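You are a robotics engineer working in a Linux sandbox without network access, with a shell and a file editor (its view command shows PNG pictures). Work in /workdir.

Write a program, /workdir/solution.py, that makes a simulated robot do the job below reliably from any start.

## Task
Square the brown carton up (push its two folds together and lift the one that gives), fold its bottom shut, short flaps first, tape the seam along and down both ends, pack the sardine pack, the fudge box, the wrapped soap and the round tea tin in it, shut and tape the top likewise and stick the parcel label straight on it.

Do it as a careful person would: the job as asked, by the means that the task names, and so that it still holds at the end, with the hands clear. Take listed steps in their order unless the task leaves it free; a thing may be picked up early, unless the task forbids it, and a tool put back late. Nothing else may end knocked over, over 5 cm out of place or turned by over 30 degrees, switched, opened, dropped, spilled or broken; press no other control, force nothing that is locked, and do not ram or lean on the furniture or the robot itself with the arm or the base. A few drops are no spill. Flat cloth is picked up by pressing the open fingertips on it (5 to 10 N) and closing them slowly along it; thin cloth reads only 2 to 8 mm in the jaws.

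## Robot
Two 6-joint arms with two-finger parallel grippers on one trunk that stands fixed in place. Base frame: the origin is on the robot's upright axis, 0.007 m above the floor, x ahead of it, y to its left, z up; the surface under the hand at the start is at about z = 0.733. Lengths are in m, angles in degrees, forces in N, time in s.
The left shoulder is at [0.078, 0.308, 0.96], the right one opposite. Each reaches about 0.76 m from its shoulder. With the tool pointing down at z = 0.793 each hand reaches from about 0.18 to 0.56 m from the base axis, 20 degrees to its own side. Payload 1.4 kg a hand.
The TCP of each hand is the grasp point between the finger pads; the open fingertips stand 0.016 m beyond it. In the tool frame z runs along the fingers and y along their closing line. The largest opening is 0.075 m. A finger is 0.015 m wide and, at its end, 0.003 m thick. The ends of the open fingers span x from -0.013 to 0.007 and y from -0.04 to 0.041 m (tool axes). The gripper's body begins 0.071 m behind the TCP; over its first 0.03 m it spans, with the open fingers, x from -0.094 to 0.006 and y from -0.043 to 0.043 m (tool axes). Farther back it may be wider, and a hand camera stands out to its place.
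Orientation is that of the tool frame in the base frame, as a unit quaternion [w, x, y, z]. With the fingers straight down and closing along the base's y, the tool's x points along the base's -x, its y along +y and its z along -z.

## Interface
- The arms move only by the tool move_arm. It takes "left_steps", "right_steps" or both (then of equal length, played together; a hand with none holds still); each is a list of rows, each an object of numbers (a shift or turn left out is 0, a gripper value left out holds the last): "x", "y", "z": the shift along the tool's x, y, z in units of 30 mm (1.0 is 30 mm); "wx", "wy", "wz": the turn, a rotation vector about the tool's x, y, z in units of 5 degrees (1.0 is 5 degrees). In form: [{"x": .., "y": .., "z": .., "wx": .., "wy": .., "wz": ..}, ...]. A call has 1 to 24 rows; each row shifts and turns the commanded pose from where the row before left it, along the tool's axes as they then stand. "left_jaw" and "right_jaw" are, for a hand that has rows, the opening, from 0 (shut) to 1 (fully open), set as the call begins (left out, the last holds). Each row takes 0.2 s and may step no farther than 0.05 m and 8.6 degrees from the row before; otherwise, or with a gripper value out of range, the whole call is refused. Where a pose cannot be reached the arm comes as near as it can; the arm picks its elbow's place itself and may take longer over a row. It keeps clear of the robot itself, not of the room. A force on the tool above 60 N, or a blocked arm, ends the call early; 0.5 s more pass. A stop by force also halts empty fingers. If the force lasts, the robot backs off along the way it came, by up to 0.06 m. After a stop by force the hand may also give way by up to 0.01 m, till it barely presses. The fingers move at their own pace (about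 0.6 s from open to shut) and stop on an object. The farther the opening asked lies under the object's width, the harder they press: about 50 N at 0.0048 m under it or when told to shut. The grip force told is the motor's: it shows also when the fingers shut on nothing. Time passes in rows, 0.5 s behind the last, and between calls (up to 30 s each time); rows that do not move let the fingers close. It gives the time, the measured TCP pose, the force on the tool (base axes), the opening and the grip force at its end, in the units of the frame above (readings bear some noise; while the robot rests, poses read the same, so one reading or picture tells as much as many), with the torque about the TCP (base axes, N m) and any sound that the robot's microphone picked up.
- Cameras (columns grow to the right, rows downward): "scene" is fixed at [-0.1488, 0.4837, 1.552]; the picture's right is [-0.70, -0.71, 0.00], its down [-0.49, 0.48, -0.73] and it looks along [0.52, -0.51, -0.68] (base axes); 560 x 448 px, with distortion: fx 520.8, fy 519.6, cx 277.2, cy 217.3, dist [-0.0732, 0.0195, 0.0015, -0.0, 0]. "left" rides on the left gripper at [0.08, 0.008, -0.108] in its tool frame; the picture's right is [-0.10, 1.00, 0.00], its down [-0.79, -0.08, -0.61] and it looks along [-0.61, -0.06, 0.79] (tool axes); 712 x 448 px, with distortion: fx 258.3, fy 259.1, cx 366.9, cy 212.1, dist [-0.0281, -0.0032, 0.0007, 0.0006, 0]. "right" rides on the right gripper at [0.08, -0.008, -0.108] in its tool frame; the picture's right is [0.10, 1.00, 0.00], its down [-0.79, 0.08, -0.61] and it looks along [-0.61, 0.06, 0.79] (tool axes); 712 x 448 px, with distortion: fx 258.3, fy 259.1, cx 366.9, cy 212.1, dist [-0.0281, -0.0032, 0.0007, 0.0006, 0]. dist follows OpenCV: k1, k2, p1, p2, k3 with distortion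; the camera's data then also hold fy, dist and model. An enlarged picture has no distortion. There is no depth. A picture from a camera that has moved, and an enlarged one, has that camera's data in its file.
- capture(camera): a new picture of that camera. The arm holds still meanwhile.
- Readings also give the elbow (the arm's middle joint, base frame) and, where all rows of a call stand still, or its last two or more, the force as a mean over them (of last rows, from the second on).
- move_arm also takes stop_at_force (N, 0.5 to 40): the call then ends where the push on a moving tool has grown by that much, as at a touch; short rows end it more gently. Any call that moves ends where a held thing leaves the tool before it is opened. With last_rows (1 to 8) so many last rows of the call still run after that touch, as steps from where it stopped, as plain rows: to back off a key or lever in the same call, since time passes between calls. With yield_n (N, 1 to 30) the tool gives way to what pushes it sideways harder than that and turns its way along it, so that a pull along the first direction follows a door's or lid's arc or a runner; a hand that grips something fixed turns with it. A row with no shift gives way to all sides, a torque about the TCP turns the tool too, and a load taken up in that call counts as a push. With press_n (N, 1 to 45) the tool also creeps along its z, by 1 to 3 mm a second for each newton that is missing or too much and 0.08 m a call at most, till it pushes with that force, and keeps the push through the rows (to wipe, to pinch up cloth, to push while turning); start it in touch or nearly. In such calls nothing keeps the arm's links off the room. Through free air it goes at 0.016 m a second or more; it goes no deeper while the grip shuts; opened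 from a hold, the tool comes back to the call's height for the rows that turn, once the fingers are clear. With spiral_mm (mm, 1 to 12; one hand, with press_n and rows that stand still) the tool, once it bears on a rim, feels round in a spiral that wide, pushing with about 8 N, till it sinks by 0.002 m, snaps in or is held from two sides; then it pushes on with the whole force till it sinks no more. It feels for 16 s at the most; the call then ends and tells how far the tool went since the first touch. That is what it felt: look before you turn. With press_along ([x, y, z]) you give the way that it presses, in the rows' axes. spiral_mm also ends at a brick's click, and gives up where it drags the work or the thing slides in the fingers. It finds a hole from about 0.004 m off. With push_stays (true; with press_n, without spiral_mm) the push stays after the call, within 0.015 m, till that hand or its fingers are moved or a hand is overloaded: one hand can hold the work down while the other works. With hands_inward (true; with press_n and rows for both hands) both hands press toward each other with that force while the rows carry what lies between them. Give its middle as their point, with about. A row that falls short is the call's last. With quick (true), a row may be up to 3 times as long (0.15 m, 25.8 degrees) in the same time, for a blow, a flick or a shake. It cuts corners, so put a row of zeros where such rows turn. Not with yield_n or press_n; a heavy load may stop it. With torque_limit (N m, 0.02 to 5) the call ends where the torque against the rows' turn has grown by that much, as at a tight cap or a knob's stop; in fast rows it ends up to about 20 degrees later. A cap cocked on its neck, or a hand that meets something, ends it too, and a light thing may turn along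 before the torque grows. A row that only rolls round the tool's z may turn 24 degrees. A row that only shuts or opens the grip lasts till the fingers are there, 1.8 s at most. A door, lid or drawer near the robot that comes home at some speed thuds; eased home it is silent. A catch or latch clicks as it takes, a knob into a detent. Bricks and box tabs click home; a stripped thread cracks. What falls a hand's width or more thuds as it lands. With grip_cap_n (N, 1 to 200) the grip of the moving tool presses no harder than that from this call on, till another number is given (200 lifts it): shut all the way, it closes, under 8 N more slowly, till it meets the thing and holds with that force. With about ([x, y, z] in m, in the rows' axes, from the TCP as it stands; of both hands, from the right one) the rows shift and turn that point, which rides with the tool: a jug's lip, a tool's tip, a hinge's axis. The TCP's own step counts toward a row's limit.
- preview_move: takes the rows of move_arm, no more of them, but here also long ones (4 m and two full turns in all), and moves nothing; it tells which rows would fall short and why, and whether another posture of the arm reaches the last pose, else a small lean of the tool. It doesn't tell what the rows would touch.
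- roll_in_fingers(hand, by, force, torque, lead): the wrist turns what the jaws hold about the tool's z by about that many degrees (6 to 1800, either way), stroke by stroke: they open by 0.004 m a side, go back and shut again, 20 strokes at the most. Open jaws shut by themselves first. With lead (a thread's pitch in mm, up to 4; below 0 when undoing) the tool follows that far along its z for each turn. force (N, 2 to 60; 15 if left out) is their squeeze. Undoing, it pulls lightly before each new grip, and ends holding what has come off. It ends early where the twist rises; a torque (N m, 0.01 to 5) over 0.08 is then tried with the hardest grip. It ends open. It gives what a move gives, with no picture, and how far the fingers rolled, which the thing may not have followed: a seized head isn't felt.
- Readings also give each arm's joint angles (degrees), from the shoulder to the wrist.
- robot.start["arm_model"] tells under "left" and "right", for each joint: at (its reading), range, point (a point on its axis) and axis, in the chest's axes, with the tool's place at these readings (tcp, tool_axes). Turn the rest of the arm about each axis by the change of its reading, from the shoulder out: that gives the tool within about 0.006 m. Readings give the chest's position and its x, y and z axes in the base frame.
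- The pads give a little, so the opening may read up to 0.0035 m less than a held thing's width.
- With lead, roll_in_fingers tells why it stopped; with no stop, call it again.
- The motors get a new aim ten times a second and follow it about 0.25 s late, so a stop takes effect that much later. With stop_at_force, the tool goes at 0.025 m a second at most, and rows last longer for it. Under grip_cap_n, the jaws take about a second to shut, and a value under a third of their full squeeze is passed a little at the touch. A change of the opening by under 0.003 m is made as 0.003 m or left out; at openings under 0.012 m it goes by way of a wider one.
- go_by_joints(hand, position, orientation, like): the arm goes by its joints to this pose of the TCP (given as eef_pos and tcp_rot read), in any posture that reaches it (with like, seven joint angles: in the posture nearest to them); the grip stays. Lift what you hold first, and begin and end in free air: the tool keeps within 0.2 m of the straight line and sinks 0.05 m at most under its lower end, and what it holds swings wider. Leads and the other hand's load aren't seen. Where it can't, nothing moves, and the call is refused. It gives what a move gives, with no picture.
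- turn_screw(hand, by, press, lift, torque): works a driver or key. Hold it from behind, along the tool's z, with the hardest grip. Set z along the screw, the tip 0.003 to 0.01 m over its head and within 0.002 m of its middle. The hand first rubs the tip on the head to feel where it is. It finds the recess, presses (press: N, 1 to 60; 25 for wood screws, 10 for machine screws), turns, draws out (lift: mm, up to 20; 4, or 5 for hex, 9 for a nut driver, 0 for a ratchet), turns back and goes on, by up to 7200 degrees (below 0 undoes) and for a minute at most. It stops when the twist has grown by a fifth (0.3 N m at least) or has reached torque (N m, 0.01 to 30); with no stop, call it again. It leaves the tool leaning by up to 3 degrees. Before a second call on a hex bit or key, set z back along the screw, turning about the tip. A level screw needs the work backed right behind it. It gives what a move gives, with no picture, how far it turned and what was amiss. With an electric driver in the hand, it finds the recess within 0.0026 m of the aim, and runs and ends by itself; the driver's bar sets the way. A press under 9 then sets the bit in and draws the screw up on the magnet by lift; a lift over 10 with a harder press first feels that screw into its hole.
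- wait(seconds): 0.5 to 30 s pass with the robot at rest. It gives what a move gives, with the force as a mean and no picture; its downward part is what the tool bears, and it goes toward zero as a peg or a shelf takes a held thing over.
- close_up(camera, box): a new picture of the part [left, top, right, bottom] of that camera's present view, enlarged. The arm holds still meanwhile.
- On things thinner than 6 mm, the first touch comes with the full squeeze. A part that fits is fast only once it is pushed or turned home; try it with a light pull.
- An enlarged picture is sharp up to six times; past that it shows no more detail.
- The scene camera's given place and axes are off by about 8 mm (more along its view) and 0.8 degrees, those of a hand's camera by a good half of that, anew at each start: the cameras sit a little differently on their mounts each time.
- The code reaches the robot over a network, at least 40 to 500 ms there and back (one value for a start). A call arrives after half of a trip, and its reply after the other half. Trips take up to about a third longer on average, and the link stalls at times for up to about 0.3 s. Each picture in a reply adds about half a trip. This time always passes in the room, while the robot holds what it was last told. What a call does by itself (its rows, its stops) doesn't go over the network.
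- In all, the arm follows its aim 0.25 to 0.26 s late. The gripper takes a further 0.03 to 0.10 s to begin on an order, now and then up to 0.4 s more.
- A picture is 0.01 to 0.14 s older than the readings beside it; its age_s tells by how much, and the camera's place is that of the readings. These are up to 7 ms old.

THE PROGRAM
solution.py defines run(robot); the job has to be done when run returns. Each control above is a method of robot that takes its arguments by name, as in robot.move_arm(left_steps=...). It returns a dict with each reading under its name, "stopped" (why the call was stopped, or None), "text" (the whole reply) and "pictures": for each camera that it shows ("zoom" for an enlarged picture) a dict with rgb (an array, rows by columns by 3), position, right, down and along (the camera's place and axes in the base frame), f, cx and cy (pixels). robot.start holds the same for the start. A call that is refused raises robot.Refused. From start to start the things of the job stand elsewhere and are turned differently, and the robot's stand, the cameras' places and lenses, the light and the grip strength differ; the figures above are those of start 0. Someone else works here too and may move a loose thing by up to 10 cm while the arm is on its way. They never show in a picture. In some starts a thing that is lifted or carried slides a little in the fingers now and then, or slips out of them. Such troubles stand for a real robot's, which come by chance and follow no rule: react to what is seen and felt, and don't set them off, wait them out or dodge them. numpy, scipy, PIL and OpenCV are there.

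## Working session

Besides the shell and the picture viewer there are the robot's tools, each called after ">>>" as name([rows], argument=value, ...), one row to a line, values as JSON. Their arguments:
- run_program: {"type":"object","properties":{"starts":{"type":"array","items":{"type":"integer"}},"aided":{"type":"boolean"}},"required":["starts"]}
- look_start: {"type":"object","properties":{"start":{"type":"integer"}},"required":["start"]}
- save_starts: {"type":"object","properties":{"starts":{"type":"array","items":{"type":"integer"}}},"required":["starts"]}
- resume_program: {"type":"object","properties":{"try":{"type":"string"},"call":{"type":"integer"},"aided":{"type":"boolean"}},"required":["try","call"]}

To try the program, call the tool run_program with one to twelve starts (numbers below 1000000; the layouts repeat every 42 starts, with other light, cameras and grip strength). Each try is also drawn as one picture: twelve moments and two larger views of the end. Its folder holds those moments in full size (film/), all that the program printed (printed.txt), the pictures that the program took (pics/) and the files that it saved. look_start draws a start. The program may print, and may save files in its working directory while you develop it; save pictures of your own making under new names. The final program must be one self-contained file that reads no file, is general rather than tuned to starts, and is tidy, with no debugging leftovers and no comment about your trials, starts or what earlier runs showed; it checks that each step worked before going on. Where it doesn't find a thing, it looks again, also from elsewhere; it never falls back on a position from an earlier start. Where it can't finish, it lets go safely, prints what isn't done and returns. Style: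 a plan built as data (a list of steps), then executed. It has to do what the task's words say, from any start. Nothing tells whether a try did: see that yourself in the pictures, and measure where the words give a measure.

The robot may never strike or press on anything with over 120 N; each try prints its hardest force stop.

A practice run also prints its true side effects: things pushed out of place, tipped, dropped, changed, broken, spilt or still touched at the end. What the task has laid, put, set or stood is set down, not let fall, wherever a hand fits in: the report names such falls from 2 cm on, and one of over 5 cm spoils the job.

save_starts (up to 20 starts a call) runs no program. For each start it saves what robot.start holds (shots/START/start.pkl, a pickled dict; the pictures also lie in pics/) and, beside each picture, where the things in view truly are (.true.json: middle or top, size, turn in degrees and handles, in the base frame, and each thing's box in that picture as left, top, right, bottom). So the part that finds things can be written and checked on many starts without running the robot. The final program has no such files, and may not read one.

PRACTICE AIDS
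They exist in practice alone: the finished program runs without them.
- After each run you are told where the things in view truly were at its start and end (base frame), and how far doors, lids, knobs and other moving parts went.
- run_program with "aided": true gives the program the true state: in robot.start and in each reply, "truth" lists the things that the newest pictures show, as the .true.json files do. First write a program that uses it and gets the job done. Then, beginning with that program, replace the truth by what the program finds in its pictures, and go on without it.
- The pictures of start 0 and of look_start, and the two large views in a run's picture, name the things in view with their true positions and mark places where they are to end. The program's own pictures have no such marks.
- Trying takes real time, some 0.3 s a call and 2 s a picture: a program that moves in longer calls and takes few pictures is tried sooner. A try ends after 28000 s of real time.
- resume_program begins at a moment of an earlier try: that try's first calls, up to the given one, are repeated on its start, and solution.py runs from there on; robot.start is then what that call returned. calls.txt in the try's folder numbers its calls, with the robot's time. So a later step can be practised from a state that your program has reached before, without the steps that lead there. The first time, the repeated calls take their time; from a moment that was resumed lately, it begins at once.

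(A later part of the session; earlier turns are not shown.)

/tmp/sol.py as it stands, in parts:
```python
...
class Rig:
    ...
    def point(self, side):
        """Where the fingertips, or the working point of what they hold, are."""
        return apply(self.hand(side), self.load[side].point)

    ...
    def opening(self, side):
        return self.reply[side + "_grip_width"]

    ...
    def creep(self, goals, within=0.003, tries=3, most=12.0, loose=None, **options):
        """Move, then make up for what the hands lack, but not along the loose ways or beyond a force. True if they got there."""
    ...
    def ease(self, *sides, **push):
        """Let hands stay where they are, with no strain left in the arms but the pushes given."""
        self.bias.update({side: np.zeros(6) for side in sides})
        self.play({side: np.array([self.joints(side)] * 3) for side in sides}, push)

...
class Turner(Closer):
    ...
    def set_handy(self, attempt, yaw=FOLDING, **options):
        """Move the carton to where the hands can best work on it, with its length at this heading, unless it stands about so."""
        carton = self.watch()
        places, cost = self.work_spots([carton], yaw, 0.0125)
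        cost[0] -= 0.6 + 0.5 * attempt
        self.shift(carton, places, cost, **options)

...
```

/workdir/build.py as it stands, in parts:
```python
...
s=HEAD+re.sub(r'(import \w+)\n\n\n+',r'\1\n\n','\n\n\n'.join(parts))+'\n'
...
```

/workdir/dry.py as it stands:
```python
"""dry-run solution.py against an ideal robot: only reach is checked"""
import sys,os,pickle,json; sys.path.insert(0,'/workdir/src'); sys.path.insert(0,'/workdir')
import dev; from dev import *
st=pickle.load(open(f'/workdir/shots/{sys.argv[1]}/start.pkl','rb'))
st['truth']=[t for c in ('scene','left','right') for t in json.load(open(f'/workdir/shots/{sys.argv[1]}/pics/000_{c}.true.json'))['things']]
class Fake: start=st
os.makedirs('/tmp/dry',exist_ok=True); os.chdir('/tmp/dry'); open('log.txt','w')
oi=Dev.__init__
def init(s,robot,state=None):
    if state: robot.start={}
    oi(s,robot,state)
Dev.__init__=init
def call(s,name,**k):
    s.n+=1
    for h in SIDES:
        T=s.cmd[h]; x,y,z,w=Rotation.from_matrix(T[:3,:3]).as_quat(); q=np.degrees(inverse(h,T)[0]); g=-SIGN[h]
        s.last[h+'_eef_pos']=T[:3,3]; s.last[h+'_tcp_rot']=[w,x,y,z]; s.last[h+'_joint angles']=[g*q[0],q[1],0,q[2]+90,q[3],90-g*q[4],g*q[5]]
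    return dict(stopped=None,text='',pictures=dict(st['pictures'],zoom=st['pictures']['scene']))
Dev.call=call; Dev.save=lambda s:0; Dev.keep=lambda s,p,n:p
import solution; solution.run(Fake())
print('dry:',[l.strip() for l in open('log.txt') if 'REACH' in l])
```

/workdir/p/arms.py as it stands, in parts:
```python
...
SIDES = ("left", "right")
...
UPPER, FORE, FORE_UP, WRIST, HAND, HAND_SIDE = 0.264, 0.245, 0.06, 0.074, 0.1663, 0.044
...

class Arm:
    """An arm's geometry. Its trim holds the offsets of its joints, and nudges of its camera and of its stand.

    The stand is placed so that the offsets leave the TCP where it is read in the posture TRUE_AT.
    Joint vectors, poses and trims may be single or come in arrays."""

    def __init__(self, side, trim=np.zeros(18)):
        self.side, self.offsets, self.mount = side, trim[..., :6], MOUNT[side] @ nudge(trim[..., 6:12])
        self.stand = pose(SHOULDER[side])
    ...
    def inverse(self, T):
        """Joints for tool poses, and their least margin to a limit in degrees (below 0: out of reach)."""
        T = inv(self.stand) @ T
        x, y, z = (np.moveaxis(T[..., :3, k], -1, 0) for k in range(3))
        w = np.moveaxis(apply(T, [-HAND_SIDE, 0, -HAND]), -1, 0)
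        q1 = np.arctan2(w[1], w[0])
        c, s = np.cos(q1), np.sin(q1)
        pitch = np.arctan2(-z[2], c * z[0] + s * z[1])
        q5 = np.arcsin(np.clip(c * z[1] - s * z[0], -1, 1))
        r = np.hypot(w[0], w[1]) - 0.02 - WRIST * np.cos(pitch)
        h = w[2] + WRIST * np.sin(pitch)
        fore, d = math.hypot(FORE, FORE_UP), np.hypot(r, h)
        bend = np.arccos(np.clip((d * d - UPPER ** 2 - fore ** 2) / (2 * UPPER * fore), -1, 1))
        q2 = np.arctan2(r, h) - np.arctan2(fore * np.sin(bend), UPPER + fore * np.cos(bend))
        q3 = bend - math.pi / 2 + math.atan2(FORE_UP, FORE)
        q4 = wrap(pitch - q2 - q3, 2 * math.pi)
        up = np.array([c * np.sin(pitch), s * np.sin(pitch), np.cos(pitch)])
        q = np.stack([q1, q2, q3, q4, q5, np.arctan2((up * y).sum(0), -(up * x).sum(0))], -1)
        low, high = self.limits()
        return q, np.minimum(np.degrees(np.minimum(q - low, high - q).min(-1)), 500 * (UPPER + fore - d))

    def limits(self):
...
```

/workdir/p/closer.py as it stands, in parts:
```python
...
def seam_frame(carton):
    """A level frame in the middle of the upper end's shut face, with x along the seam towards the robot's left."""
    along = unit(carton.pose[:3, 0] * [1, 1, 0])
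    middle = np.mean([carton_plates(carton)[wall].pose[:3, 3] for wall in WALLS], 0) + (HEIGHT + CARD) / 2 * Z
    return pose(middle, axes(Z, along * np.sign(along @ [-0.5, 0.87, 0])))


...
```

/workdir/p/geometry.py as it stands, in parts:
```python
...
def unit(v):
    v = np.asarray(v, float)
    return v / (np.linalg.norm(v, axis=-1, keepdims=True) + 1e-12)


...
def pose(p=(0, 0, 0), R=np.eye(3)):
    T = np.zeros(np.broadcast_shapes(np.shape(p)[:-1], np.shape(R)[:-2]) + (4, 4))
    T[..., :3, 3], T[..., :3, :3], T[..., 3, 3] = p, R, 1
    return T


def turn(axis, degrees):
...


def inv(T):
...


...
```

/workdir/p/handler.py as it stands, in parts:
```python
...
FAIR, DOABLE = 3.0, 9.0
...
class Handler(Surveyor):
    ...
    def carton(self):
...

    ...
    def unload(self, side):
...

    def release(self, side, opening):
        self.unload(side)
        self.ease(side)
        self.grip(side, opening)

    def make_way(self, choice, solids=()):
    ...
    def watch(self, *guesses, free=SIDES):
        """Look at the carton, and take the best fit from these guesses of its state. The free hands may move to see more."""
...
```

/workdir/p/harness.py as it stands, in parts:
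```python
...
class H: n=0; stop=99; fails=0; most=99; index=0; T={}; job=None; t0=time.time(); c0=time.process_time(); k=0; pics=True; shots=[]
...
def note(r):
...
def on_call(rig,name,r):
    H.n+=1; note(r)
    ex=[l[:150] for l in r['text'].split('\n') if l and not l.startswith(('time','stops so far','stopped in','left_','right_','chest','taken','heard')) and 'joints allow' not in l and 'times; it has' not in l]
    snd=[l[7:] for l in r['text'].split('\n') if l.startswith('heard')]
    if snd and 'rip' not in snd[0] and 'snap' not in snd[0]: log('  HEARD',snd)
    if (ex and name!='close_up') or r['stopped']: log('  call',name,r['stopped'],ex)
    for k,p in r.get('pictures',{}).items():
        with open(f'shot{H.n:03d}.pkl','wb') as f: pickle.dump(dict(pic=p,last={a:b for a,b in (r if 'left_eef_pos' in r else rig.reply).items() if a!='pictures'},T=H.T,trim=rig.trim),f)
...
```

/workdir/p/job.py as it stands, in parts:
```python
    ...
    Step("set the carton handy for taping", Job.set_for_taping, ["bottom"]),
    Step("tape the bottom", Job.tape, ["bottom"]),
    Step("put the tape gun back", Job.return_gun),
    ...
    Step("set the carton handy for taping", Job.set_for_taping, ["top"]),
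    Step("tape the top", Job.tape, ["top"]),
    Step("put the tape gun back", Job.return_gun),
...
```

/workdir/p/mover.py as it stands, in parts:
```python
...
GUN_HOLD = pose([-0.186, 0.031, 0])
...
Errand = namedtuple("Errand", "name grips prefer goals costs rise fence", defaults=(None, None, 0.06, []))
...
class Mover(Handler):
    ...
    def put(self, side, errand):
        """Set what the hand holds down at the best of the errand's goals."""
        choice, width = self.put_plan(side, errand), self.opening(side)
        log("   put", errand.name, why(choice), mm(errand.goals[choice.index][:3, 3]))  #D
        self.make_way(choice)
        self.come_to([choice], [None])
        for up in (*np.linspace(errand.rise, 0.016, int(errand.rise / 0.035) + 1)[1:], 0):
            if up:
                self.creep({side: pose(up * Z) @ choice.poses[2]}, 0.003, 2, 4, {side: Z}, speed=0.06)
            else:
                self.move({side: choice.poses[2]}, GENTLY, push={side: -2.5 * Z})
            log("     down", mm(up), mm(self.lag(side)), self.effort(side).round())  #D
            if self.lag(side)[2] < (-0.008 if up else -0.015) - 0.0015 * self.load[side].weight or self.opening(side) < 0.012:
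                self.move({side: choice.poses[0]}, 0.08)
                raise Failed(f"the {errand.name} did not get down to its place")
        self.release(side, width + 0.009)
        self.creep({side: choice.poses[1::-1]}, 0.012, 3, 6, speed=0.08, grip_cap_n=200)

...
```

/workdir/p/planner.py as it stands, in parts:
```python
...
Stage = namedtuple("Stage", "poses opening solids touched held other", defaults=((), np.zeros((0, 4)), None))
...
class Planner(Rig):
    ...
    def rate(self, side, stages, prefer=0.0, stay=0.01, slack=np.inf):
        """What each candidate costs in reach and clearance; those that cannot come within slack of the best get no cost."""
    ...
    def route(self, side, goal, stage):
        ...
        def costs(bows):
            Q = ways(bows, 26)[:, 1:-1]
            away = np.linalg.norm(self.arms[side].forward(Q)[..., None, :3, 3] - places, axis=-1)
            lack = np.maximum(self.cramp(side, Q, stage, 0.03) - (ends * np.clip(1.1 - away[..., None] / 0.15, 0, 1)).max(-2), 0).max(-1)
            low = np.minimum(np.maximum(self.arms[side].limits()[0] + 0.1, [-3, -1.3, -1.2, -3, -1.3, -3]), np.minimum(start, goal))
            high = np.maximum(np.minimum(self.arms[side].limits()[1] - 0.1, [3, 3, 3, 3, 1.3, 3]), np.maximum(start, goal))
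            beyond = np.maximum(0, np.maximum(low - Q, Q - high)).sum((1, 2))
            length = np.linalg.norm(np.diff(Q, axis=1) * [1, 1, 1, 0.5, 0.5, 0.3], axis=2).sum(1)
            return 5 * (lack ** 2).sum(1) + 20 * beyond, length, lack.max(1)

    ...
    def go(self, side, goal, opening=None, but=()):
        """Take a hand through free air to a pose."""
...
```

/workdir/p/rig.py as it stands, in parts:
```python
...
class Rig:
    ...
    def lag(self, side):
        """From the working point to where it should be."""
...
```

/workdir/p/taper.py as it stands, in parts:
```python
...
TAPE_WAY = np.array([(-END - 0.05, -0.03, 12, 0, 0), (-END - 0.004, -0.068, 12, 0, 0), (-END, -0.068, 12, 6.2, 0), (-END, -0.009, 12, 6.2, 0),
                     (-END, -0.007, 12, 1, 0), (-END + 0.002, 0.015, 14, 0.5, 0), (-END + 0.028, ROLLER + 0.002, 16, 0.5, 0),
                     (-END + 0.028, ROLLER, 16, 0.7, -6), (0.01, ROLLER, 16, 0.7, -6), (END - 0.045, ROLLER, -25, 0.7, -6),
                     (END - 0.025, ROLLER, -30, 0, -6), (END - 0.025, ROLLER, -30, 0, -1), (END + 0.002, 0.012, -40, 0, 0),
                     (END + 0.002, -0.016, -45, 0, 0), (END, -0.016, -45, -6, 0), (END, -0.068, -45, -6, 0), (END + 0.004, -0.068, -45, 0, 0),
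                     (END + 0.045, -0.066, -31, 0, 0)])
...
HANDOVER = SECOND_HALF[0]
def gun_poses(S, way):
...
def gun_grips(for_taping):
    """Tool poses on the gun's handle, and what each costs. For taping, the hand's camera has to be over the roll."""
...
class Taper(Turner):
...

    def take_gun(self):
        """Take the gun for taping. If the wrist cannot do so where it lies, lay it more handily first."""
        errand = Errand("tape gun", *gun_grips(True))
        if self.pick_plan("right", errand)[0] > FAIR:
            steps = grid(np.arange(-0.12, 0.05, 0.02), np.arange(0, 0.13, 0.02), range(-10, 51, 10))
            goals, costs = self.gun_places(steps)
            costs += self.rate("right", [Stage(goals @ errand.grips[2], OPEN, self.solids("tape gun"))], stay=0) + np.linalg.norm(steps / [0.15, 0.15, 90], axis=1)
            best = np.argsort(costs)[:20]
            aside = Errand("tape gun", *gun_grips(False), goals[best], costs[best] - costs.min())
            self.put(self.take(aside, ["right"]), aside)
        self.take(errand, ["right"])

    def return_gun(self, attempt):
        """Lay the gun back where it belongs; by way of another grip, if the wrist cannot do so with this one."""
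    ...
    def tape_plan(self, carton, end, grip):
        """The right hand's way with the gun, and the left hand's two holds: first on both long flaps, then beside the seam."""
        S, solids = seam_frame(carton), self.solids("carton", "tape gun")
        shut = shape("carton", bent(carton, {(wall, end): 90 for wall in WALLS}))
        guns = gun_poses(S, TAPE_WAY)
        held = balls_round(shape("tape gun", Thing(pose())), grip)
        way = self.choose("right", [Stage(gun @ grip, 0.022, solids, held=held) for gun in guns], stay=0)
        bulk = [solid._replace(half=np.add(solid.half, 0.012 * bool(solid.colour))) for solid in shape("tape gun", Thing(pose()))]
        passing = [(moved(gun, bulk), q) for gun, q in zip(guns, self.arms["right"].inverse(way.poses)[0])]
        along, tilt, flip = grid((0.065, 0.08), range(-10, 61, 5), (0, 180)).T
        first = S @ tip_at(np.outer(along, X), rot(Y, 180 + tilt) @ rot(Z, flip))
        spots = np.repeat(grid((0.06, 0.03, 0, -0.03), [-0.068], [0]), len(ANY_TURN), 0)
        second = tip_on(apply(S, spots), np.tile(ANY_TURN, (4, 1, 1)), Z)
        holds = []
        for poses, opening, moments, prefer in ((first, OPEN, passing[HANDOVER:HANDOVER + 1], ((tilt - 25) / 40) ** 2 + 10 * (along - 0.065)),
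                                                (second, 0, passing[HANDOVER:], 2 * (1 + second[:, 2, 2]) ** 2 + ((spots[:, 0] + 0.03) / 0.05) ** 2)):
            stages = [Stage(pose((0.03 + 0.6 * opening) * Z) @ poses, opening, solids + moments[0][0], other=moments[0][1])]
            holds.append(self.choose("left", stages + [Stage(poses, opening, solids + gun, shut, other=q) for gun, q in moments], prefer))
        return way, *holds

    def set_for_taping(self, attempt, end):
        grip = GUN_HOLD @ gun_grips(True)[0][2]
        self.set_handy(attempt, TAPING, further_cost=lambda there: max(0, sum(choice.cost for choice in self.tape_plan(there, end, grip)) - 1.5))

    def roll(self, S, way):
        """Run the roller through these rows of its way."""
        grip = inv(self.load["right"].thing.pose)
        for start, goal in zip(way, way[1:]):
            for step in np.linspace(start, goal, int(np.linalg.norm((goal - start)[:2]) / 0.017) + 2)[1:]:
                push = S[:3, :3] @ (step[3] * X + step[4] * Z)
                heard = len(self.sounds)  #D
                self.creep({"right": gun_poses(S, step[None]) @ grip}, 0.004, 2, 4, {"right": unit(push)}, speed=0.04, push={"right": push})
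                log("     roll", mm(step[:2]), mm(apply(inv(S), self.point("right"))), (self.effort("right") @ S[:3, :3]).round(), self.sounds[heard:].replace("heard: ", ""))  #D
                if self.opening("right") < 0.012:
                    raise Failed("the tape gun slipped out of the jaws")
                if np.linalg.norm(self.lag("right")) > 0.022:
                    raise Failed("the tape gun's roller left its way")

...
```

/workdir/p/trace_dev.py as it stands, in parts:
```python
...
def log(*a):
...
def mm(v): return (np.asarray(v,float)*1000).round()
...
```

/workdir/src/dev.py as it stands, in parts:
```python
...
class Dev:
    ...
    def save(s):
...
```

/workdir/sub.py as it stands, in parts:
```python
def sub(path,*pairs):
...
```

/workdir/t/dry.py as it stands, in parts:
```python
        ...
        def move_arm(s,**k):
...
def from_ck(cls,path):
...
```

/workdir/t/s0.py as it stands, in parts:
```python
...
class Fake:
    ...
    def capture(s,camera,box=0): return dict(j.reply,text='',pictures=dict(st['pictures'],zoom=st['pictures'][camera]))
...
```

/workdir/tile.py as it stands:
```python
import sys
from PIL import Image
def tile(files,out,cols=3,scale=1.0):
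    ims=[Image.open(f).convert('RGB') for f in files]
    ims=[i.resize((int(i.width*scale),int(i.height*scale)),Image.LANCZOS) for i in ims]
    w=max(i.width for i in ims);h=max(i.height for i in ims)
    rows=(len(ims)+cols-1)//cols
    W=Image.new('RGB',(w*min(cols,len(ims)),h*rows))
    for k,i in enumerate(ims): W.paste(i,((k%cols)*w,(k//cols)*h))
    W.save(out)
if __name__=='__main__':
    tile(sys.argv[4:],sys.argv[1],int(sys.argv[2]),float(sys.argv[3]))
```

>>> resume_program(try="092_start1", call=724, aided=true)

```text
start 1: the program ran to its end; ended at 1336 s after 8 calls; force stops 0; side effects: gift fudge is still touched; picture: runs/093_start1/film.png
truly, at the start (base frame, m): brown carton middle [0.404, -0.28, 0.744], turned -116.0 degrees; sardine pack middle [0.44, 0.077, 0.756], turned -23.0 degrees; brown carton inside top [0.364, -0.26, 0.83], turned -116.0 degrees; fudge box middle [0.346, 0.187, 0.761], turned 84.0 degrees; wrapped soap middle [0.427, -0.027, 0.756], turned -56.0 degrees; round tea tin middle [0.299, -0.038, 0.761], turned 50.0 degrees; parcel label middle [0.562, 0.005, 0.817], turned -112.0 degrees; brown carton left bottom flap middle [0.339, -0.208, 0.751], turned to 0.0 degrees (shut 90.0, open 0.0); brown carton front bottom flap middle [0.32, -0.238, 0.744], turned to 0.0 degrees (shut 90.0, open 0.0); brown carton left wall middle [0.42, -0.248, 0.751], turned to 2.0 degrees (shut 90.0, open 0.0); brown carton left top flap middle [0.5, -0.288, 0.751], turned to 0.0 degrees (shut 90.0, open 0.0); brown carton back bottom flap middle [0.245, -0.391, 0.754], turned to 0.0 degrees (shut 90.0, open 0.0); brown carton front top flap middle [0.488, -0.321, 0.744], turned to 0.0 degrees (shut 90.0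, open 0.0); brown carton back wall middle [0.329, -0.432, 0.754], turned to 178.0 degrees (shut 90.0, open 0.0); brown carton back top flap middle [0.413, -0.474, 0.754], turned to 0.0 degrees (shut 90.0, open 0.0); label feeder middle [0.586, -0.005, 0.779], turned -112.0 degrees
truly, at the end (base frame, m): brown carton middle [0.487, -0.16, 0.794], turned -62.0 degrees; sardine pack middle [0.466, -0.232, 0.763], turned -62.0 degrees; brown carton inside top [0.41, -0.201, 0.75], turned -62.0 degrees; fudge box middle [0.404, -0.168, 0.83], turned 115.0 degrees; wrapped soap middle [0.299, 0.043, 0.756], turned -136.0 degrees; round tea tin middle [0.366, 0.008, 0.761], turned 23.0 degrees; parcel label middle [0.562, 0.005, 0.817], turned -112.0 degrees; brown carton front top flap middle [0.486, -0.161, 0.888], turned to 0.8 degrees (shut 90.0, open 0.0); brown carton front bottom flap middle [0.448, -0.18, 0.744], turned to 90.1 degrees (shut 90.0, open 0.0); brown carton left bottom flap middle [0.376, -0.134, 0.748], turned to 89.8 degrees (shut 90.0, open 0.0); brown carton back wall middle [0.336, -0.247, 0.794], turned to 92.2 degrees (shut 90.0, open 0.0); brown carton back bottom flap middle [0.374, -0.227, 0.744], turned to 90.1 degrees (shut 90.0, open 0.0); brown carton left wall middle [0.354, -0.096, 0.794], turned to 87.8 degrees (shut 90.0, open 0.0); brown carton back top flap middle [0.336, -0.247, 0.888], turned to -0.0 degrees (shut 90.0, open 0.0); brown carton left top flap middle [0.354, -0.096, 0.884], turned to -0.0 degrees (shut 90.0, open 0.0); brown carton right bottom flap middle [0.447, -0.274, 0.748], turned to 89.8 degrees (shut 90.0, open 0.0)
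truly, parts that move: brown carton left bottom flap turns from 90 (shut) to 0 (open) degrees: 0 at the start, -2 to 138.6 on the way, 89.8 at the end; brown carton front bottom flap turns from 90 (shut) to 0 (open) degrees: 0 at the start, 0 to 90.3 on the way, 90.1 at the end; brown carton left wall turns from 90 (shut) to 0 (open) degrees: 2 at the start, 2 to 134.6 on the way, 87.8 at the end; brown carton left top flap turns from 90 (shut) to 0 (open) degrees: 0 at the start, 0 to 0 on the way, -0 at the end; brown carton back bottom flap turns from 90 (shut) to 0 (open) degrees: 0 at the start, -8.3 to 90.3 on the way, 90.1 at the end; brown carton front top flap turns from 90 (shut) to 0 (open) degrees: 0 at the start, -0.1 to 2 on the way, 0.8 at the end; brown carton back wall turns from 90 (shut) to 0 (open) degrees: 178 at the start, 45.4 to 178 on the way, 92.2 at the end; brown carton back top flap turns from 90 (shut) to 0 (open) degrees: 0 at the start, -0.3 to 1.4 on the way, -0 at the end
1325.7 [0.4354, -0.138, 0.7836] 0.0573 15.0 None
1328.6 [0.4353, -0.138, 0.7835] 0.0573 14.0 None
1330.2 [0.4232, -0.1521, 0.7906] 0.0573 14.4 None
1332.6 [0.4175, -0.1678, 0.8112] 0.0573 14.3 None
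1334.9 [0.4148, -0.181, 0.8337] 0.0573 14.5 None
```

View /workdir/v/a.png

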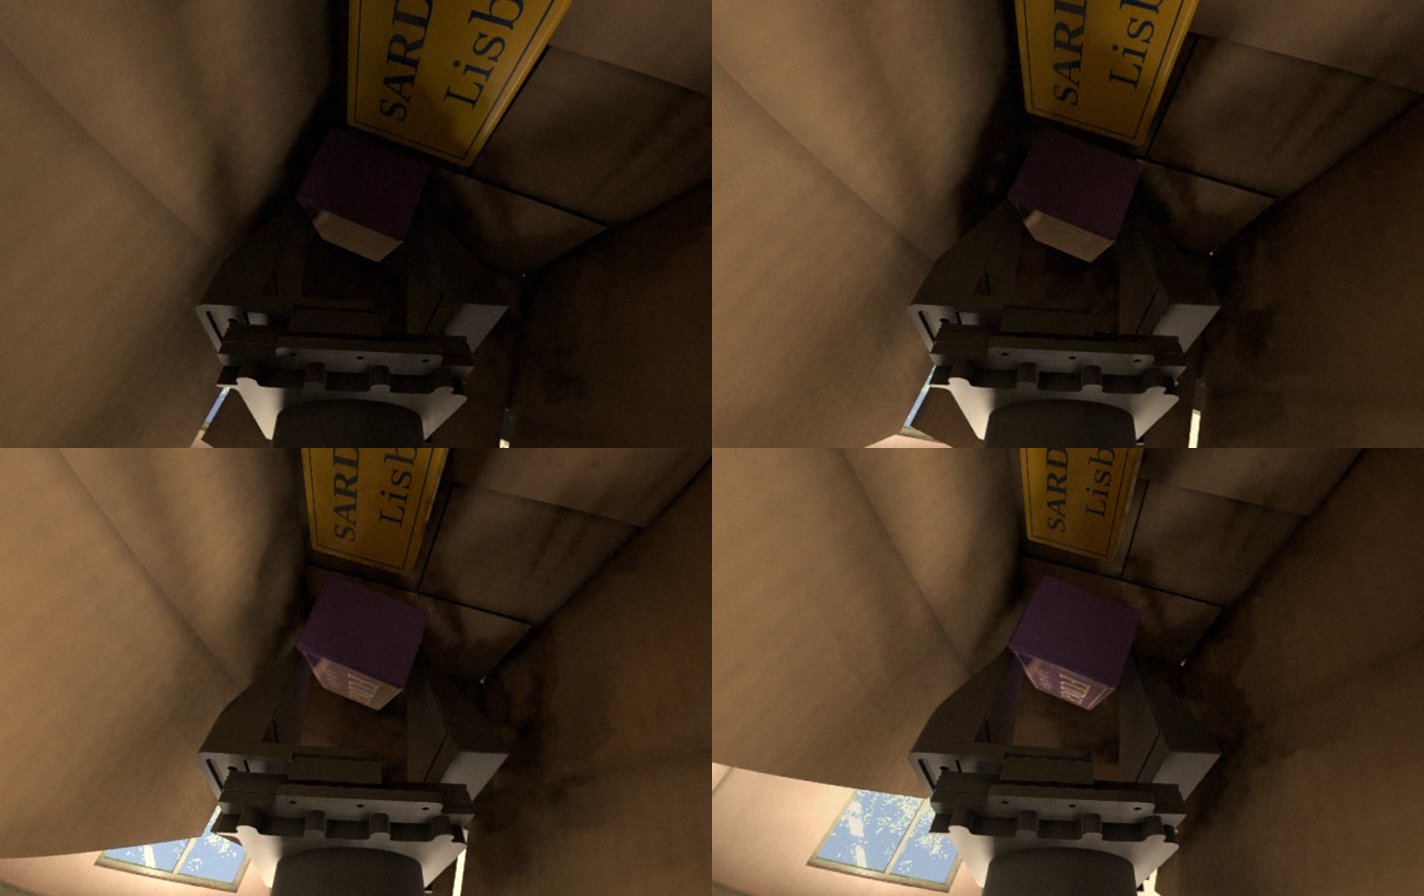

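```bash
cd /workdir; cat sub.py
PYTHONPATH=. python3 - <<'E'
from sub import *
sub('p/arms.py',
("""        return q, np.minimum(np.degrees(np.minimum(q - low, high - q).min(-1)), 500 * (UPPER + fore - d))
""","""        return q, np.minimum(np.degrees(np.minimum(q - low, high - q).min(-1)), 500 * np.minimum(UPPER + fore - d, outreach(q) - 0.03))
"""),
("""class Arm:""",'''def outreach(q):
    """How far the wrist's middle is ahead of the arm's upright axis. Near that, the robot loses track of the posture."""
    pitches = np.cumsum(q[..., 1:4], -1)
    return 0.02 + np.sin(pitches) @ [UPPER, FORE_UP, 0] + np.cos(pitches) @ [0, FORE, WRIST]


class Arm:'''))
sub('p/planner.py',
("""            beyond = np.maximum(0, np.maximum(low - Q, Q - high)).sum((1, 2))
""","""            beyond = np.maximum(0, np.maximum(low - Q, Q - high)).sum((1, 2))
            beyond += 10 * np.maximum(0, min(0.06, outreach(start), outreach(goal)) - outreach(Q)).sum(1)
"""))
sub('p/handler.py',
("""        self.unload(side)
        self.ease(side)
        self.grip(side, opening)
""",'''        """Let go, and open wider if the thing has turned and is wedged in the jaws."""
        self.unload(side)
        self.ease(side)
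        for wider in (0, 0.007, 0.014):
            self.grip(side, opening + wider)
            log("   released", mm(self.opening(side)), self.reply[side + "_gripper_force"]) if wider or self.reply[side + "_gripper_force"] > 0.8 else None  #D
            if self.reply[side + "_gripper_force"] < 1.5:
                break
'''))
sub('p/mover.py',("self.release(side, width + 0.009)","self.release(side, width + 0.011)"))
sub('p/taper.py',
('''    def take_gun(self):
        """Take the gun for taping. If the wrist cannot do so where it lies, lay it more handily first."""
        errand = Errand("tape gun", *gun_grips(True))
''','''    def take_gun(self):
        """Take the gun in a grip that reaches all along the seam. If the wrist cannot do so where it lies, lay it more handily first."""
        grips, prefer = gun_grips(True)
        stages = [Stage(gun @ grips @ turn(Y, slid), 0, ()) for gun in gun_poses(seam_frame(self.carton), TAPE_WAY) for slid in (-3, 3)]
        prefer = prefer + np.minimum(2 * self.rate("right", stages, stay=0), DOABLE)
        errand = Errand("tape gun", inv(GUN_HOLD) @ grips, prefer - prefer.min())
'''.replace('grips, prefer = gun_grips(True)\n','grips, prefer = gun_grips(True)\n').replace('gun @ grips @','gun @ GUN_HOLD @ grips @').replace('inv(GUN_HOLD) @ grips','grips')),
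("goals @ errand.grips[2]","goals @ grips[prefer.argmin()]"),
("""(second, 0, passing[HANDOVER:], 2 * (1 + second[:, 2, 2]) ** 2 + ((spots[:, 0] + 0.03) / 0.05) ** 2)):""",
 """(second, 0, passing[HANDOVER:], aslant + ((spots[:, 0] + 0.03) / 0.05) ** 2)):"""),
("""        holds = []
""","""        holds, aslant = [], 2 * (1 + second[:, 2, 2]) ** 2 + 8 * second[:, 2, 1] ** 2
"""),
('''first on both long flaps, then beside the seam."""''','''first on both long flaps, then beside the seam.

        Both fingertips have to bear, as one alone would dig into the card."""'''),
('''        grip = GUN_HOLD @ gun_grips(True)[0][2]
        self.set_handy(attempt, TAPING, further_cost=lambda there: max(0, sum(choice.cost for choice in self.tape_plan(there, end, grip)) - 1.5))
''','''        """Set the carton so that the gun gets all along its seam. If the gun is in the hand already, it is put back for this only at need."""
        def cost(carton, grip=GUN_HOLD @ gun_grips(True)[0][2]):
            return max(0, np.dot([choice.cost for choice in self.tape_plan(carton, end, grip)], [3, 1, 1]) - 2)

        if self.load["right"].name:
            if cost(self.watch(free=["left"]), inv(self.load["right"].thing.pose)) < 2 * FAIR:
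                return
            self.return_gun(0)
        self.set_handy(attempt, TAPING, further_cost=cost)
'''),
('''        """Run the roller through these rows of its way."""
        grip = inv(self.load["right"].thing.pose)
        for start, goal in zip(way, way[1:]):
            for step in np.linspace(start, goal, int(np.linalg.norm((goal - start)[:2]) / 0.017) + 2)[1:]:
                push = S[:3, :3] @ (step[3] * X + step[4] * Z)
                heard = len(self.sounds)  #D
                self.creep({"right": gun_poses(S, step[None]) @ grip}, 0.004, 2, 4, {"right": unit(push)}, speed=0.04, push={"right": push})
''','''        """Run the roller through these rows of its way. Where it presses, it follows the card as that yields, and is held back if it runs ahead."""
        grip, plane = inv(self.load["right"].thing.pose), S[:3, :3:2]
        for start, goal in zip(way, way[1:]):
            for step in np.linspace(start, goal, int(np.linalg.norm((goal - start)[:2]) / 0.017) + 2)[1:]:
                gun, push, inward = gun_poses(S, step[None])[0], plane @ step[3:], plane @ np.sign(np.trunc(step[3:] / 3))
                sunk = np.clip((self.point("right") - gun[:3, 3]) @ inward, -0.006, 0.014) if self.push["right"] @ inward > 3 else 0.006
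                onward = plane @ np.sign(np.trunc((goal - start)[:2] / 0.01)) * inward.any()
                gun = pose(sunk * inward + 0.8 * min(0, self.lag("right") @ onward) * onward) @ gun
                heard = len(self.sounds)  #D
                self.creep({"right": gun @ grip}, 0.004, 2, 4, {"right": unit(push)}, speed=0.04, push={"right": push})
'''))
sub('p/job.py',("""Job.tape, ["bottom"]),""","""Job.tape, ["bottom"], back=1),"""),("""Job.tape, ["top"]),""","""Job.tape, ["top"], back=1),"""))
sub('p/harness.py',("""    H.n+=1; note(r)
""","""    H.n+=1; note(r)
    if 'left_eef_pos' in r and name not in('capture','close_up'):
        with open('read.txt','a') as f: print(H.n,*[f"{s[0]} {np.round(1000*np.array(r[s+'_eef_pos'])).astype(int).tolist()} q {np.round(np.delete(r[s+'_joint angles'],2)).astype(int).tolist()} F {np.round(r[s+'_contact_force']).astype(int).tolist()} w {1000*r[s+'_grip_width']:.1f} {r[s+'_gripper_force']:.0f}".replace(',','') for s in SIDES],file=f)
"""))
E
grep -n -A3 'def unit' p/geometry.py; cat p/trace_dev.py
```

```text
def sub(path,*pairs):
    path='/workdir/'+path; s=open(path).read()
    for a,b in pairs:
        assert a in s,(path,a); s=s.replace(a,b)
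    open(path,'w').write(s)
def cut(path,a,b,new=''):
    path='/workdir/'+path; s=open(path).read(); i=s.index(a); j=s.index(b,i) if b else len(s); open(path,'w').write(s[:i]+new+s[j:])
18:def unit(v):
19-    v = np.asarray(v, float)
20-    return v / (np.linalg.norm(v, axis=-1, keepdims=True) + 1e-12)
21-
"""development-only tracing (lines that use it end in #D and are stripped by build.py)"""
import numpy as np
np.set_printoptions(precision=3, suppress=True, linewidth=200)
hooks={}
def _f(a):
    if isinstance(a,(float,np.floating)): return '%.3g'%a
    if isinstance(a,np.ndarray): return '['+' '.join('%.3g'%round(float(v),3) for v in a.ravel())+']'
    if isinstance(a,(list,tuple)): return '('+' '.join(_f(v) for v in a)+')'
    if isinstance(a,dict): return ' '.join(f'{k}:{_f(v)}' for k,v in a.items())
    return str(a)
def log(*a):
    s=' '.join(_f(v) for v in a)
    if 'log' in hooks: hooks['log'](s)
    else: print(s)
def mm(v): return (np.asarray(v,float)*1000).round()
def peek(what,*a,**k):
    if what in hooks: return hooks[what](*a,**k)
WHYS={}
def why(*cs,over=2.5): return [WHYS.get(c.cost) if c.cost>over else (c.side[0],round(c.cost,1)) for c in cs if c]
```

```bash
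cd /workdir/t; cat > /tmp/a.py <<'E'
import sys; sys.path.insert(0,'/workdir/t')
from dry import *
from job import *
import re
g=GUN_HOLD@gun_grips(True)[0][2]
for r in sorted(glob.glob('/workdir/runs/092_*')):
    for l in open(r+'/log.txt'):
        m=re.match(r'(\d+) STEP (8|20) ',l)
        if m:
            j=from_ck(Job,r[14:]+f'/ck{int(m[1]):04d}.pkl'); P=j.tape_plan(j.carton,'bottom' if m[2]=='8' else 'top',g); T=P[2].poses[1]
            log(r[-7:],m[2],mm(j.carton.pose[:2,3]),why(*P),'y_z',T[2,1],'z',T[:3,2],'x',T[:3,0])
E
python3 /tmp/a.py | sed 's/  */ /g' | cut -c1-260
```

```text
_start1 8 [397 -191] ((r 0) (l 0.2) (l 1.7)) y_z -0.209 z [-0.136 -0.93 -0.34] x [-0.172 0.361 -0.917]
_start1 20 [400 -199] ((r 0) (l 0.1) (left 2.68 margin 40 lack [0 0 0.3 0.3 0.3 0.3 0.3 0.3 0 0 0] q [-38 42 -4 4 -44 41])) y_z 0.148 z [-0.01 -0.878 -0.478] x [0.174 0.47 -0.866]
start10 8 [409 -188] ((r 0) (l 0.2) (left 2.89 margin 47 lack [0 0 0 0 0 0.4 0 0 0 0 0] q [-37 30 2 -2 -37 13])) y_z -0.0853 z [0.187 -0.9 -0.393] x [-0.171 0.364 -0.916]
start11 8 [445 -185] ((r 1) (l 0.2) (l 1.7)) y_z 0.117 z [-0.136 -0.93 -0.34] x [0.172 0.316 -0.933]
start12 8 [408 -201] ((r 0) (l 0.2) (l 2.3)) y_z -0.0853 z [0.187 -0.9 -0.393] x [-0.171 0.364 -0.916]
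start12 20 [410 -201] ((r 0.4) (l 0.1) (l 2)) y_z -0.209 z [-0.136 -0.93 -0.34] x [-0.172 0.361 -0.917]
_start3 8 [383 -208] ((r 0) (l 0.2) (l 1.1)) y_z 0.117 z [-0.136 -0.93 -0.34] x [0.172 0.316 -0.933]
_start5 8 [434 -214] ((r 0.1) (l 0.5) (l 2.3)) y_z -0.0853 z [0.187 -0.9 -0.393] x [-0.171 0.364 -0.916]
_start5 20 [451 -213] ((r 0) (l 0.2) (left 2.51 margin 47 lack [0 0 0 0 0 0.2 0 0 0 0 0] q [-37 46 -5 -11 -37 13])) y_z -0.0853 z [0.187 -0.9 -0.393] x [-0.171 0.364 -0.916]
_start6 8 [409 -201] ((r 0) (l 0.2) (l 2.2)) y_z 0.114 z [-0.269 -0.942 -0.203] x [0.167 0.162 -0.973]
_start6 20 [410 -200] ((r 0) (l 0.1) (left 2.9 margin 48 lack [0 0 0 0 0 0.4 0 0 0 0 0] q [-38 38 8 -17 -36 12])) y_z -0.0853 z [0.187 -0.9 -0.393] x [-0.171 0.364 -0.916]
_start9 8 [410 -201] ((r 0) (l 0.2) (l 2.2)) y_z 0.114 z [-0.269 -0.942 -0.203] x [0.167 0.162 -0.973]
_start9 20 [406 -199] ((r 0) (l 0.1) (l 1.4)) y_z 0.117 z [-0.136 -0.93 -0.34] x [0.172 0.316 -0.933]
```

```bash
cd /workdir; for f in runs/09[0-2]*/log.txt; do awk -v f=$(echo $f | cut -d/ -f2) '/seen carton/{ if (want) {print f, prev, "->", $6,$7,$10, lo; want=0}; prev=$1" "$6" "$7" "$8" "$10} /lifted off/{want=1; lo=$6}' $f; done | tr -d '[]'; cd t; for a in "1 536" "12 533" "6 532" "9 496" "1 1110" "6 1245"; do python3 rd.py 092 $a | head -1; done
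```

```text
090_start10 576 418 -202 138 131 -> 416 -199 131 9
090_start5 580 433 -197 135 128 -> 432 -198 128 4
090_start7 618 420 -204 137 131 -> 420 -203 131 11
090_start7 1375 407 -201 53 129 -> 415 -127 136 38
090_start8 647 389 -196 136 128 -> 392 -194 128 9
090_start8 1222 405 -198 53 128 -> 406 -197 128 8
091_start11 535 449 -191 135 131 -> 451 -186 135 3
091_start9 548 405 -197 136 129 -> 405 -195 130 11
092_start1 536 396 -196 137 130 -> 398 -195 132 9
092_start1 1110 397 -199 53 126 -> 442 -104 137 32
092_start12 533 408 -202 135 128 -> 409 -201 129 6
092_start12 1155 409 -201 50 129 -> 455 -119 158 38
092_start5 706 435 -213 136 129 -> 434 -215 129 4
092_start5 1345 451 -214 52 129 -> 450 -215 128 13
092_start6 532 408 -202 135 129 -> 408 -200 129 8
092_start6 1245 408 -201 52 126 -> 409 -201 126 10
092_start9 496 411 -199 136 128 -> 411 -197 129 9
092_start9 1203 406 -201 52 129 -> 414 -133 137 38
536 l tip [449 -155 925] z [-0.02 -0.87 -0.5] x [-0.95 0.17 -0.27] q [-35 52 -29 23 -46 -33] F [-1 2 22] w 0 37
533 l tip [461 -160 920] z [-0.01 -0.86 -0.5] x [-0.94 -0.16 0.3] q [-34 55 -28 20 -47 -73] F [-4 2 23] w 0 39
532 l tip [460 -159 927] z [-0.02 -0.87 -0.5] x [-1 0 0.02] q [-34 54 -31 22 -49 -51] F [-0 0 21] w 0 40
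496 l tip [462 -155 923] z [-0.02 -0.86 -0.5] x [-1 0.01 0.03] q [-34 55 -32 22 -47 -51] F [-4 3 22] w 0 40
1110 l tip [454 -161 846] z [-0.13 -0.92 -0.36] x [-0.76 0.33 -0.56] q [-34 64 -28 6 -57 -15] F [-1 -1 21] w 0 40
1245 l tip [464 -165 848] z [-0.13 -0.93 -0.36] x [-0.93 0.23 -0.27] q [-33 67 -33 6 -59 -34] F [-1 -2 20] w 0 39
```

```bash
cd /workdir; cat > solution.py <<'E'
from PIL import Image
import numpy as np
def run(robot):
    def show(r): print(r['left_eef_pos'],r['left_contact_force'],r['right_eef_pos'],r['right_contact_force'],r['stopped'])
    show(robot.start); I=[]
    def pic():
        a=robot.capture(camera='left')['pictures']['left']['rgb']; r=robot.close_up(camera='scene',box=[140,130,340,290]); b=r['pictures']['zoom']['rgb']
        print([t['centre'] for t in r['truth'] if t['name']=='brown carton']); I.append(np.hstack([a,b[:448]]))
    pic()
    show(robot.move_arm(left_steps=[{'z':-0.2,'y':-0.35,'x':-0.1}]*3)); pic()
    Image.fromarray(np.vstack(I)).save('/workdir/v/a.png')
E
```

```text
(no output)
```

>>> resume_program(try="092_start12", call=1186, aided=true)

```text
start 12: the program crashed; ended at 1932 s after 2 calls; force stops 0; side effects: gift carton front top is still touched; gift gun is still touched; picture: runs/094_start12/film.png
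truly, at the start (base frame, m): brown carton middle [0.45, -0.292, 0.74], turned -93.0 degrees; sardine pack middle [0.309, 0.103, 0.751], turned 137.0 degrees; brown carton inside top [0.406, -0.29, 0.826], turned -93.0 degrees; fudge box middle [0.313, -0.04, 0.757], turned -48.0 degrees; wrapped soap middle [0.425, 0.195, 0.753], turned 130.0 degrees; round tea tin middle [0.413, 0.091, 0.757], turned -66.0 degrees; parcel label middle [0.573, 0.008, 0.813], turned -104.0 degrees; brown carton left bottom flap middle [0.362, -0.253, 0.747], turned to 0.0 degrees (shut 90.0, open 0.0); brown carton front bottom flap middle [0.357, -0.288, 0.74], turned to 0.0 degrees (shut 90.0, open 0.0); brown carton left wall middle [0.452, -0.257, 0.747], turned to 2.0 degrees (shut 90.0, open 0.0); brown carton back bottom flap middle [0.348, -0.457, 0.749], turned to 0.0 degrees (shut 90.0, open 0.0); brown carton back wall middle [0.442, -0.462, 0.749], turned to 178.0 degrees (shut 90.0, open 0.0); brown carton left top flap middle [0.542, -0.262, 0.747], turned to 0.0 degrees (shut 90.0, open 0.0); brown carton front top flap middle [0.544, -0.297, 0.74], turned to 0.0 degrees (shut 90.0, open 0.0); brown carton back top flap middle [0.535, -0.467, 0.749], turned to 0.0 degrees (shut 90.0, open 0.0)
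truly, at the end (base frame, m): brown carton middle [0.466, -0.118, 0.791], turned -49.0 degrees; fudge box middle [0.396, -0.096, 0.764], turned -47.0 degrees; parcel label middle [0.573, 0.008, 0.813], turned -104.0 degrees; brown carton front top flap middle [0.433, -0.146, 0.841], turned to 90.3 degrees (shut 90.0, open 0.0); blue tape gun middle [0.271, -0.032, 0.92], turned -52.0 degrees; brown carton left top flap middle [0.348, -0.116, 0.837], turned to 90.0 degrees (shut 90.0, open 0.0); brown carton right top flap middle [0.452, -0.234, 0.837], turned to 90.0 degrees (shut 90.0, open 0.0); brown carton back top flap middle [0.367, -0.204, 0.841], turned to 90.2 degrees (shut 90.0, open 0.0); brown carton left wall middle [0.32, -0.083, 0.791], turned to 90.0 degrees (shut 90.0, open 0.0); brown carton right wall middle [0.48, -0.267, 0.791], turned to 90.0 degrees (shut 90.0, open 0.0); brown carton back wall middle [0.335, -0.232, 0.79], turned to 90.0 degrees (shut 90.0, open 0.0); label feeder middle [0.598, 0.002, 0.775], turned -104.0 degrees; carton leaflet middle [0.815, -0.337, 0.871], turned -90.0 degrees; address book middle [0.828, 0.097, 0.748], turned -83.0 degrees
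truly, parts that move: brown carton left bottom flap turns from 90 (shut) to 0 (open) degrees: 0 at the start, -1.7 to 139.9 on the way, 89.7 at the end; brown carton front bottom flap turns from 90 (shut) to 0 (open) degrees: 0 at the start, -2.7 to 90.3 on the way, 90 at the end; brown carton left wall turns from 90 (shut) to 0 (open) degrees: 2 at the start, 2 to 135 on the way, 90 at the end; brown carton back bottom flap turns from 90 (shut) to 0 (open) degrees: 0 at the start, -7.9 to 90.3 on the way, 90 at the end; brown carton back wall turns from 90 (shut) to 0 (open) degrees: 178 at the start, 45 to 178 on the way, 90 at the end; brown carton left top flap turns from 90 (shut) to 0 (open) degrees: 0 at the start, -1.7 to 118.3 on the way, 90 at the end; brown carton front top flap turns from 90 (shut) to 0 (open) degrees: 0 at the start, -1.9 to 90.3 on the way, 90.3 at the end; brown carton back top flap turns from 90 (shut) to 0 (open) degrees: 0 at the start, 0 to 90.3 on the way, 90.2 at the end
[0.4566, -0.1191, 0.86] [-0.1, -1.3, -9.4] [0.242, 0.0081, 0.9642] [-0.7, 1.3, -7.7] None
[[0.466, -0.118, 0.791]]
Traceback (most recent call last):
  File "solution.py", line 9, in run
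    pic()
    ~~~^^
  File "solution.py", line 8, in pic
    print([t['centre'] for t in r['truth'] if t['name']=='brown carton']); I.append(np.hstack([a,b[:448]]))
                                                                                    ~~~~~~~~~^^^^^^^^^^^^^
ValueError: all the input array dimensions except for the concatenation axis must match exactly, but along dimension 0, the array at index 0 has size 448 and the array at index 1 has size 445
```

View /workdir/v/a.png

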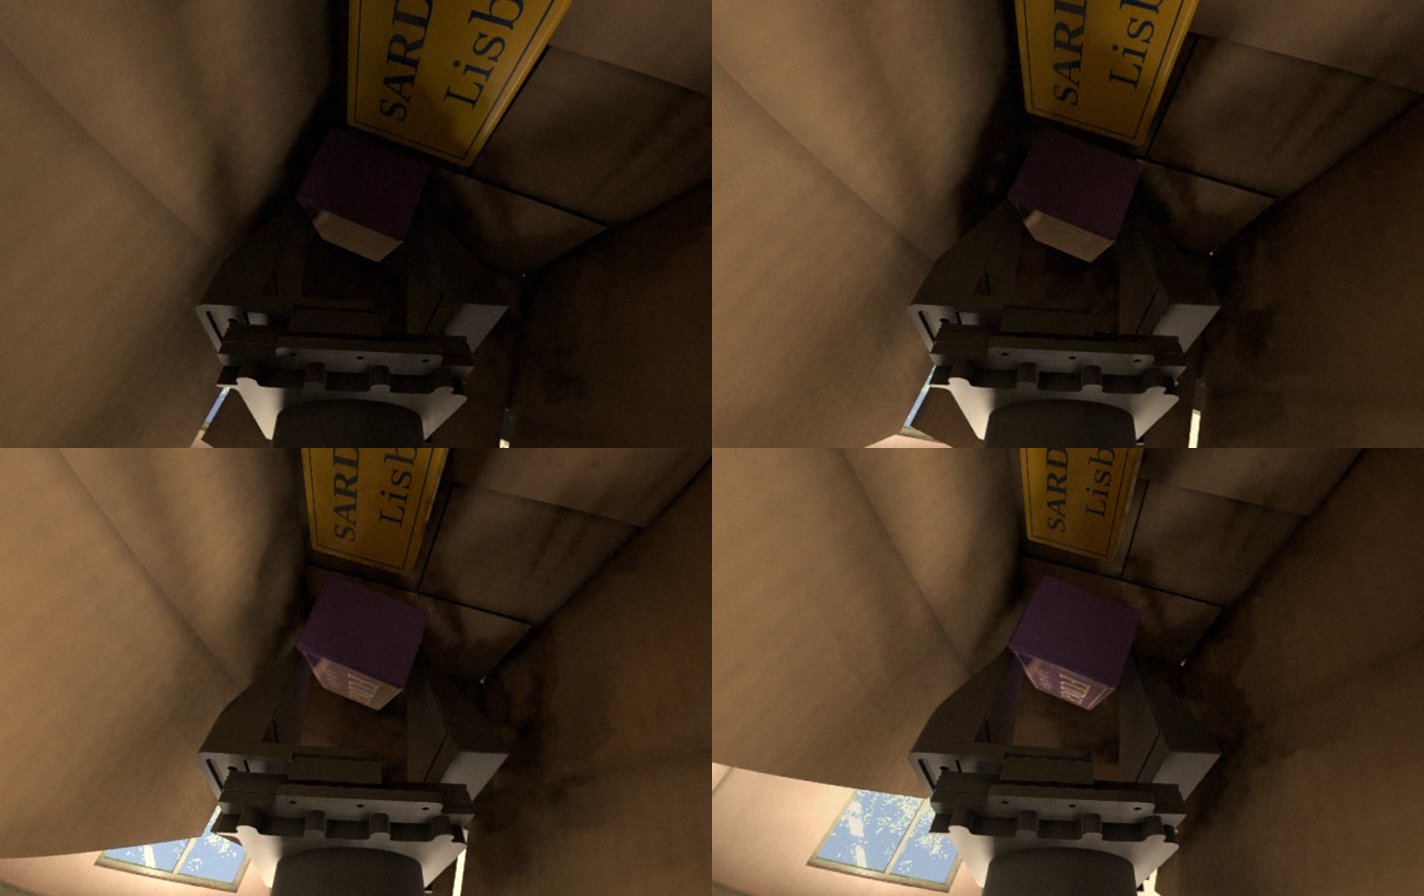

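```bash
cd /workdir; ls runs/094_start12/pics | head; python3 tile.py v/a.png 2 0.9 runs/094_start12/pics/*.png
```

```text
1251_left.json
1251_left.png
1252_zoom.json
1252_zoom.png
```

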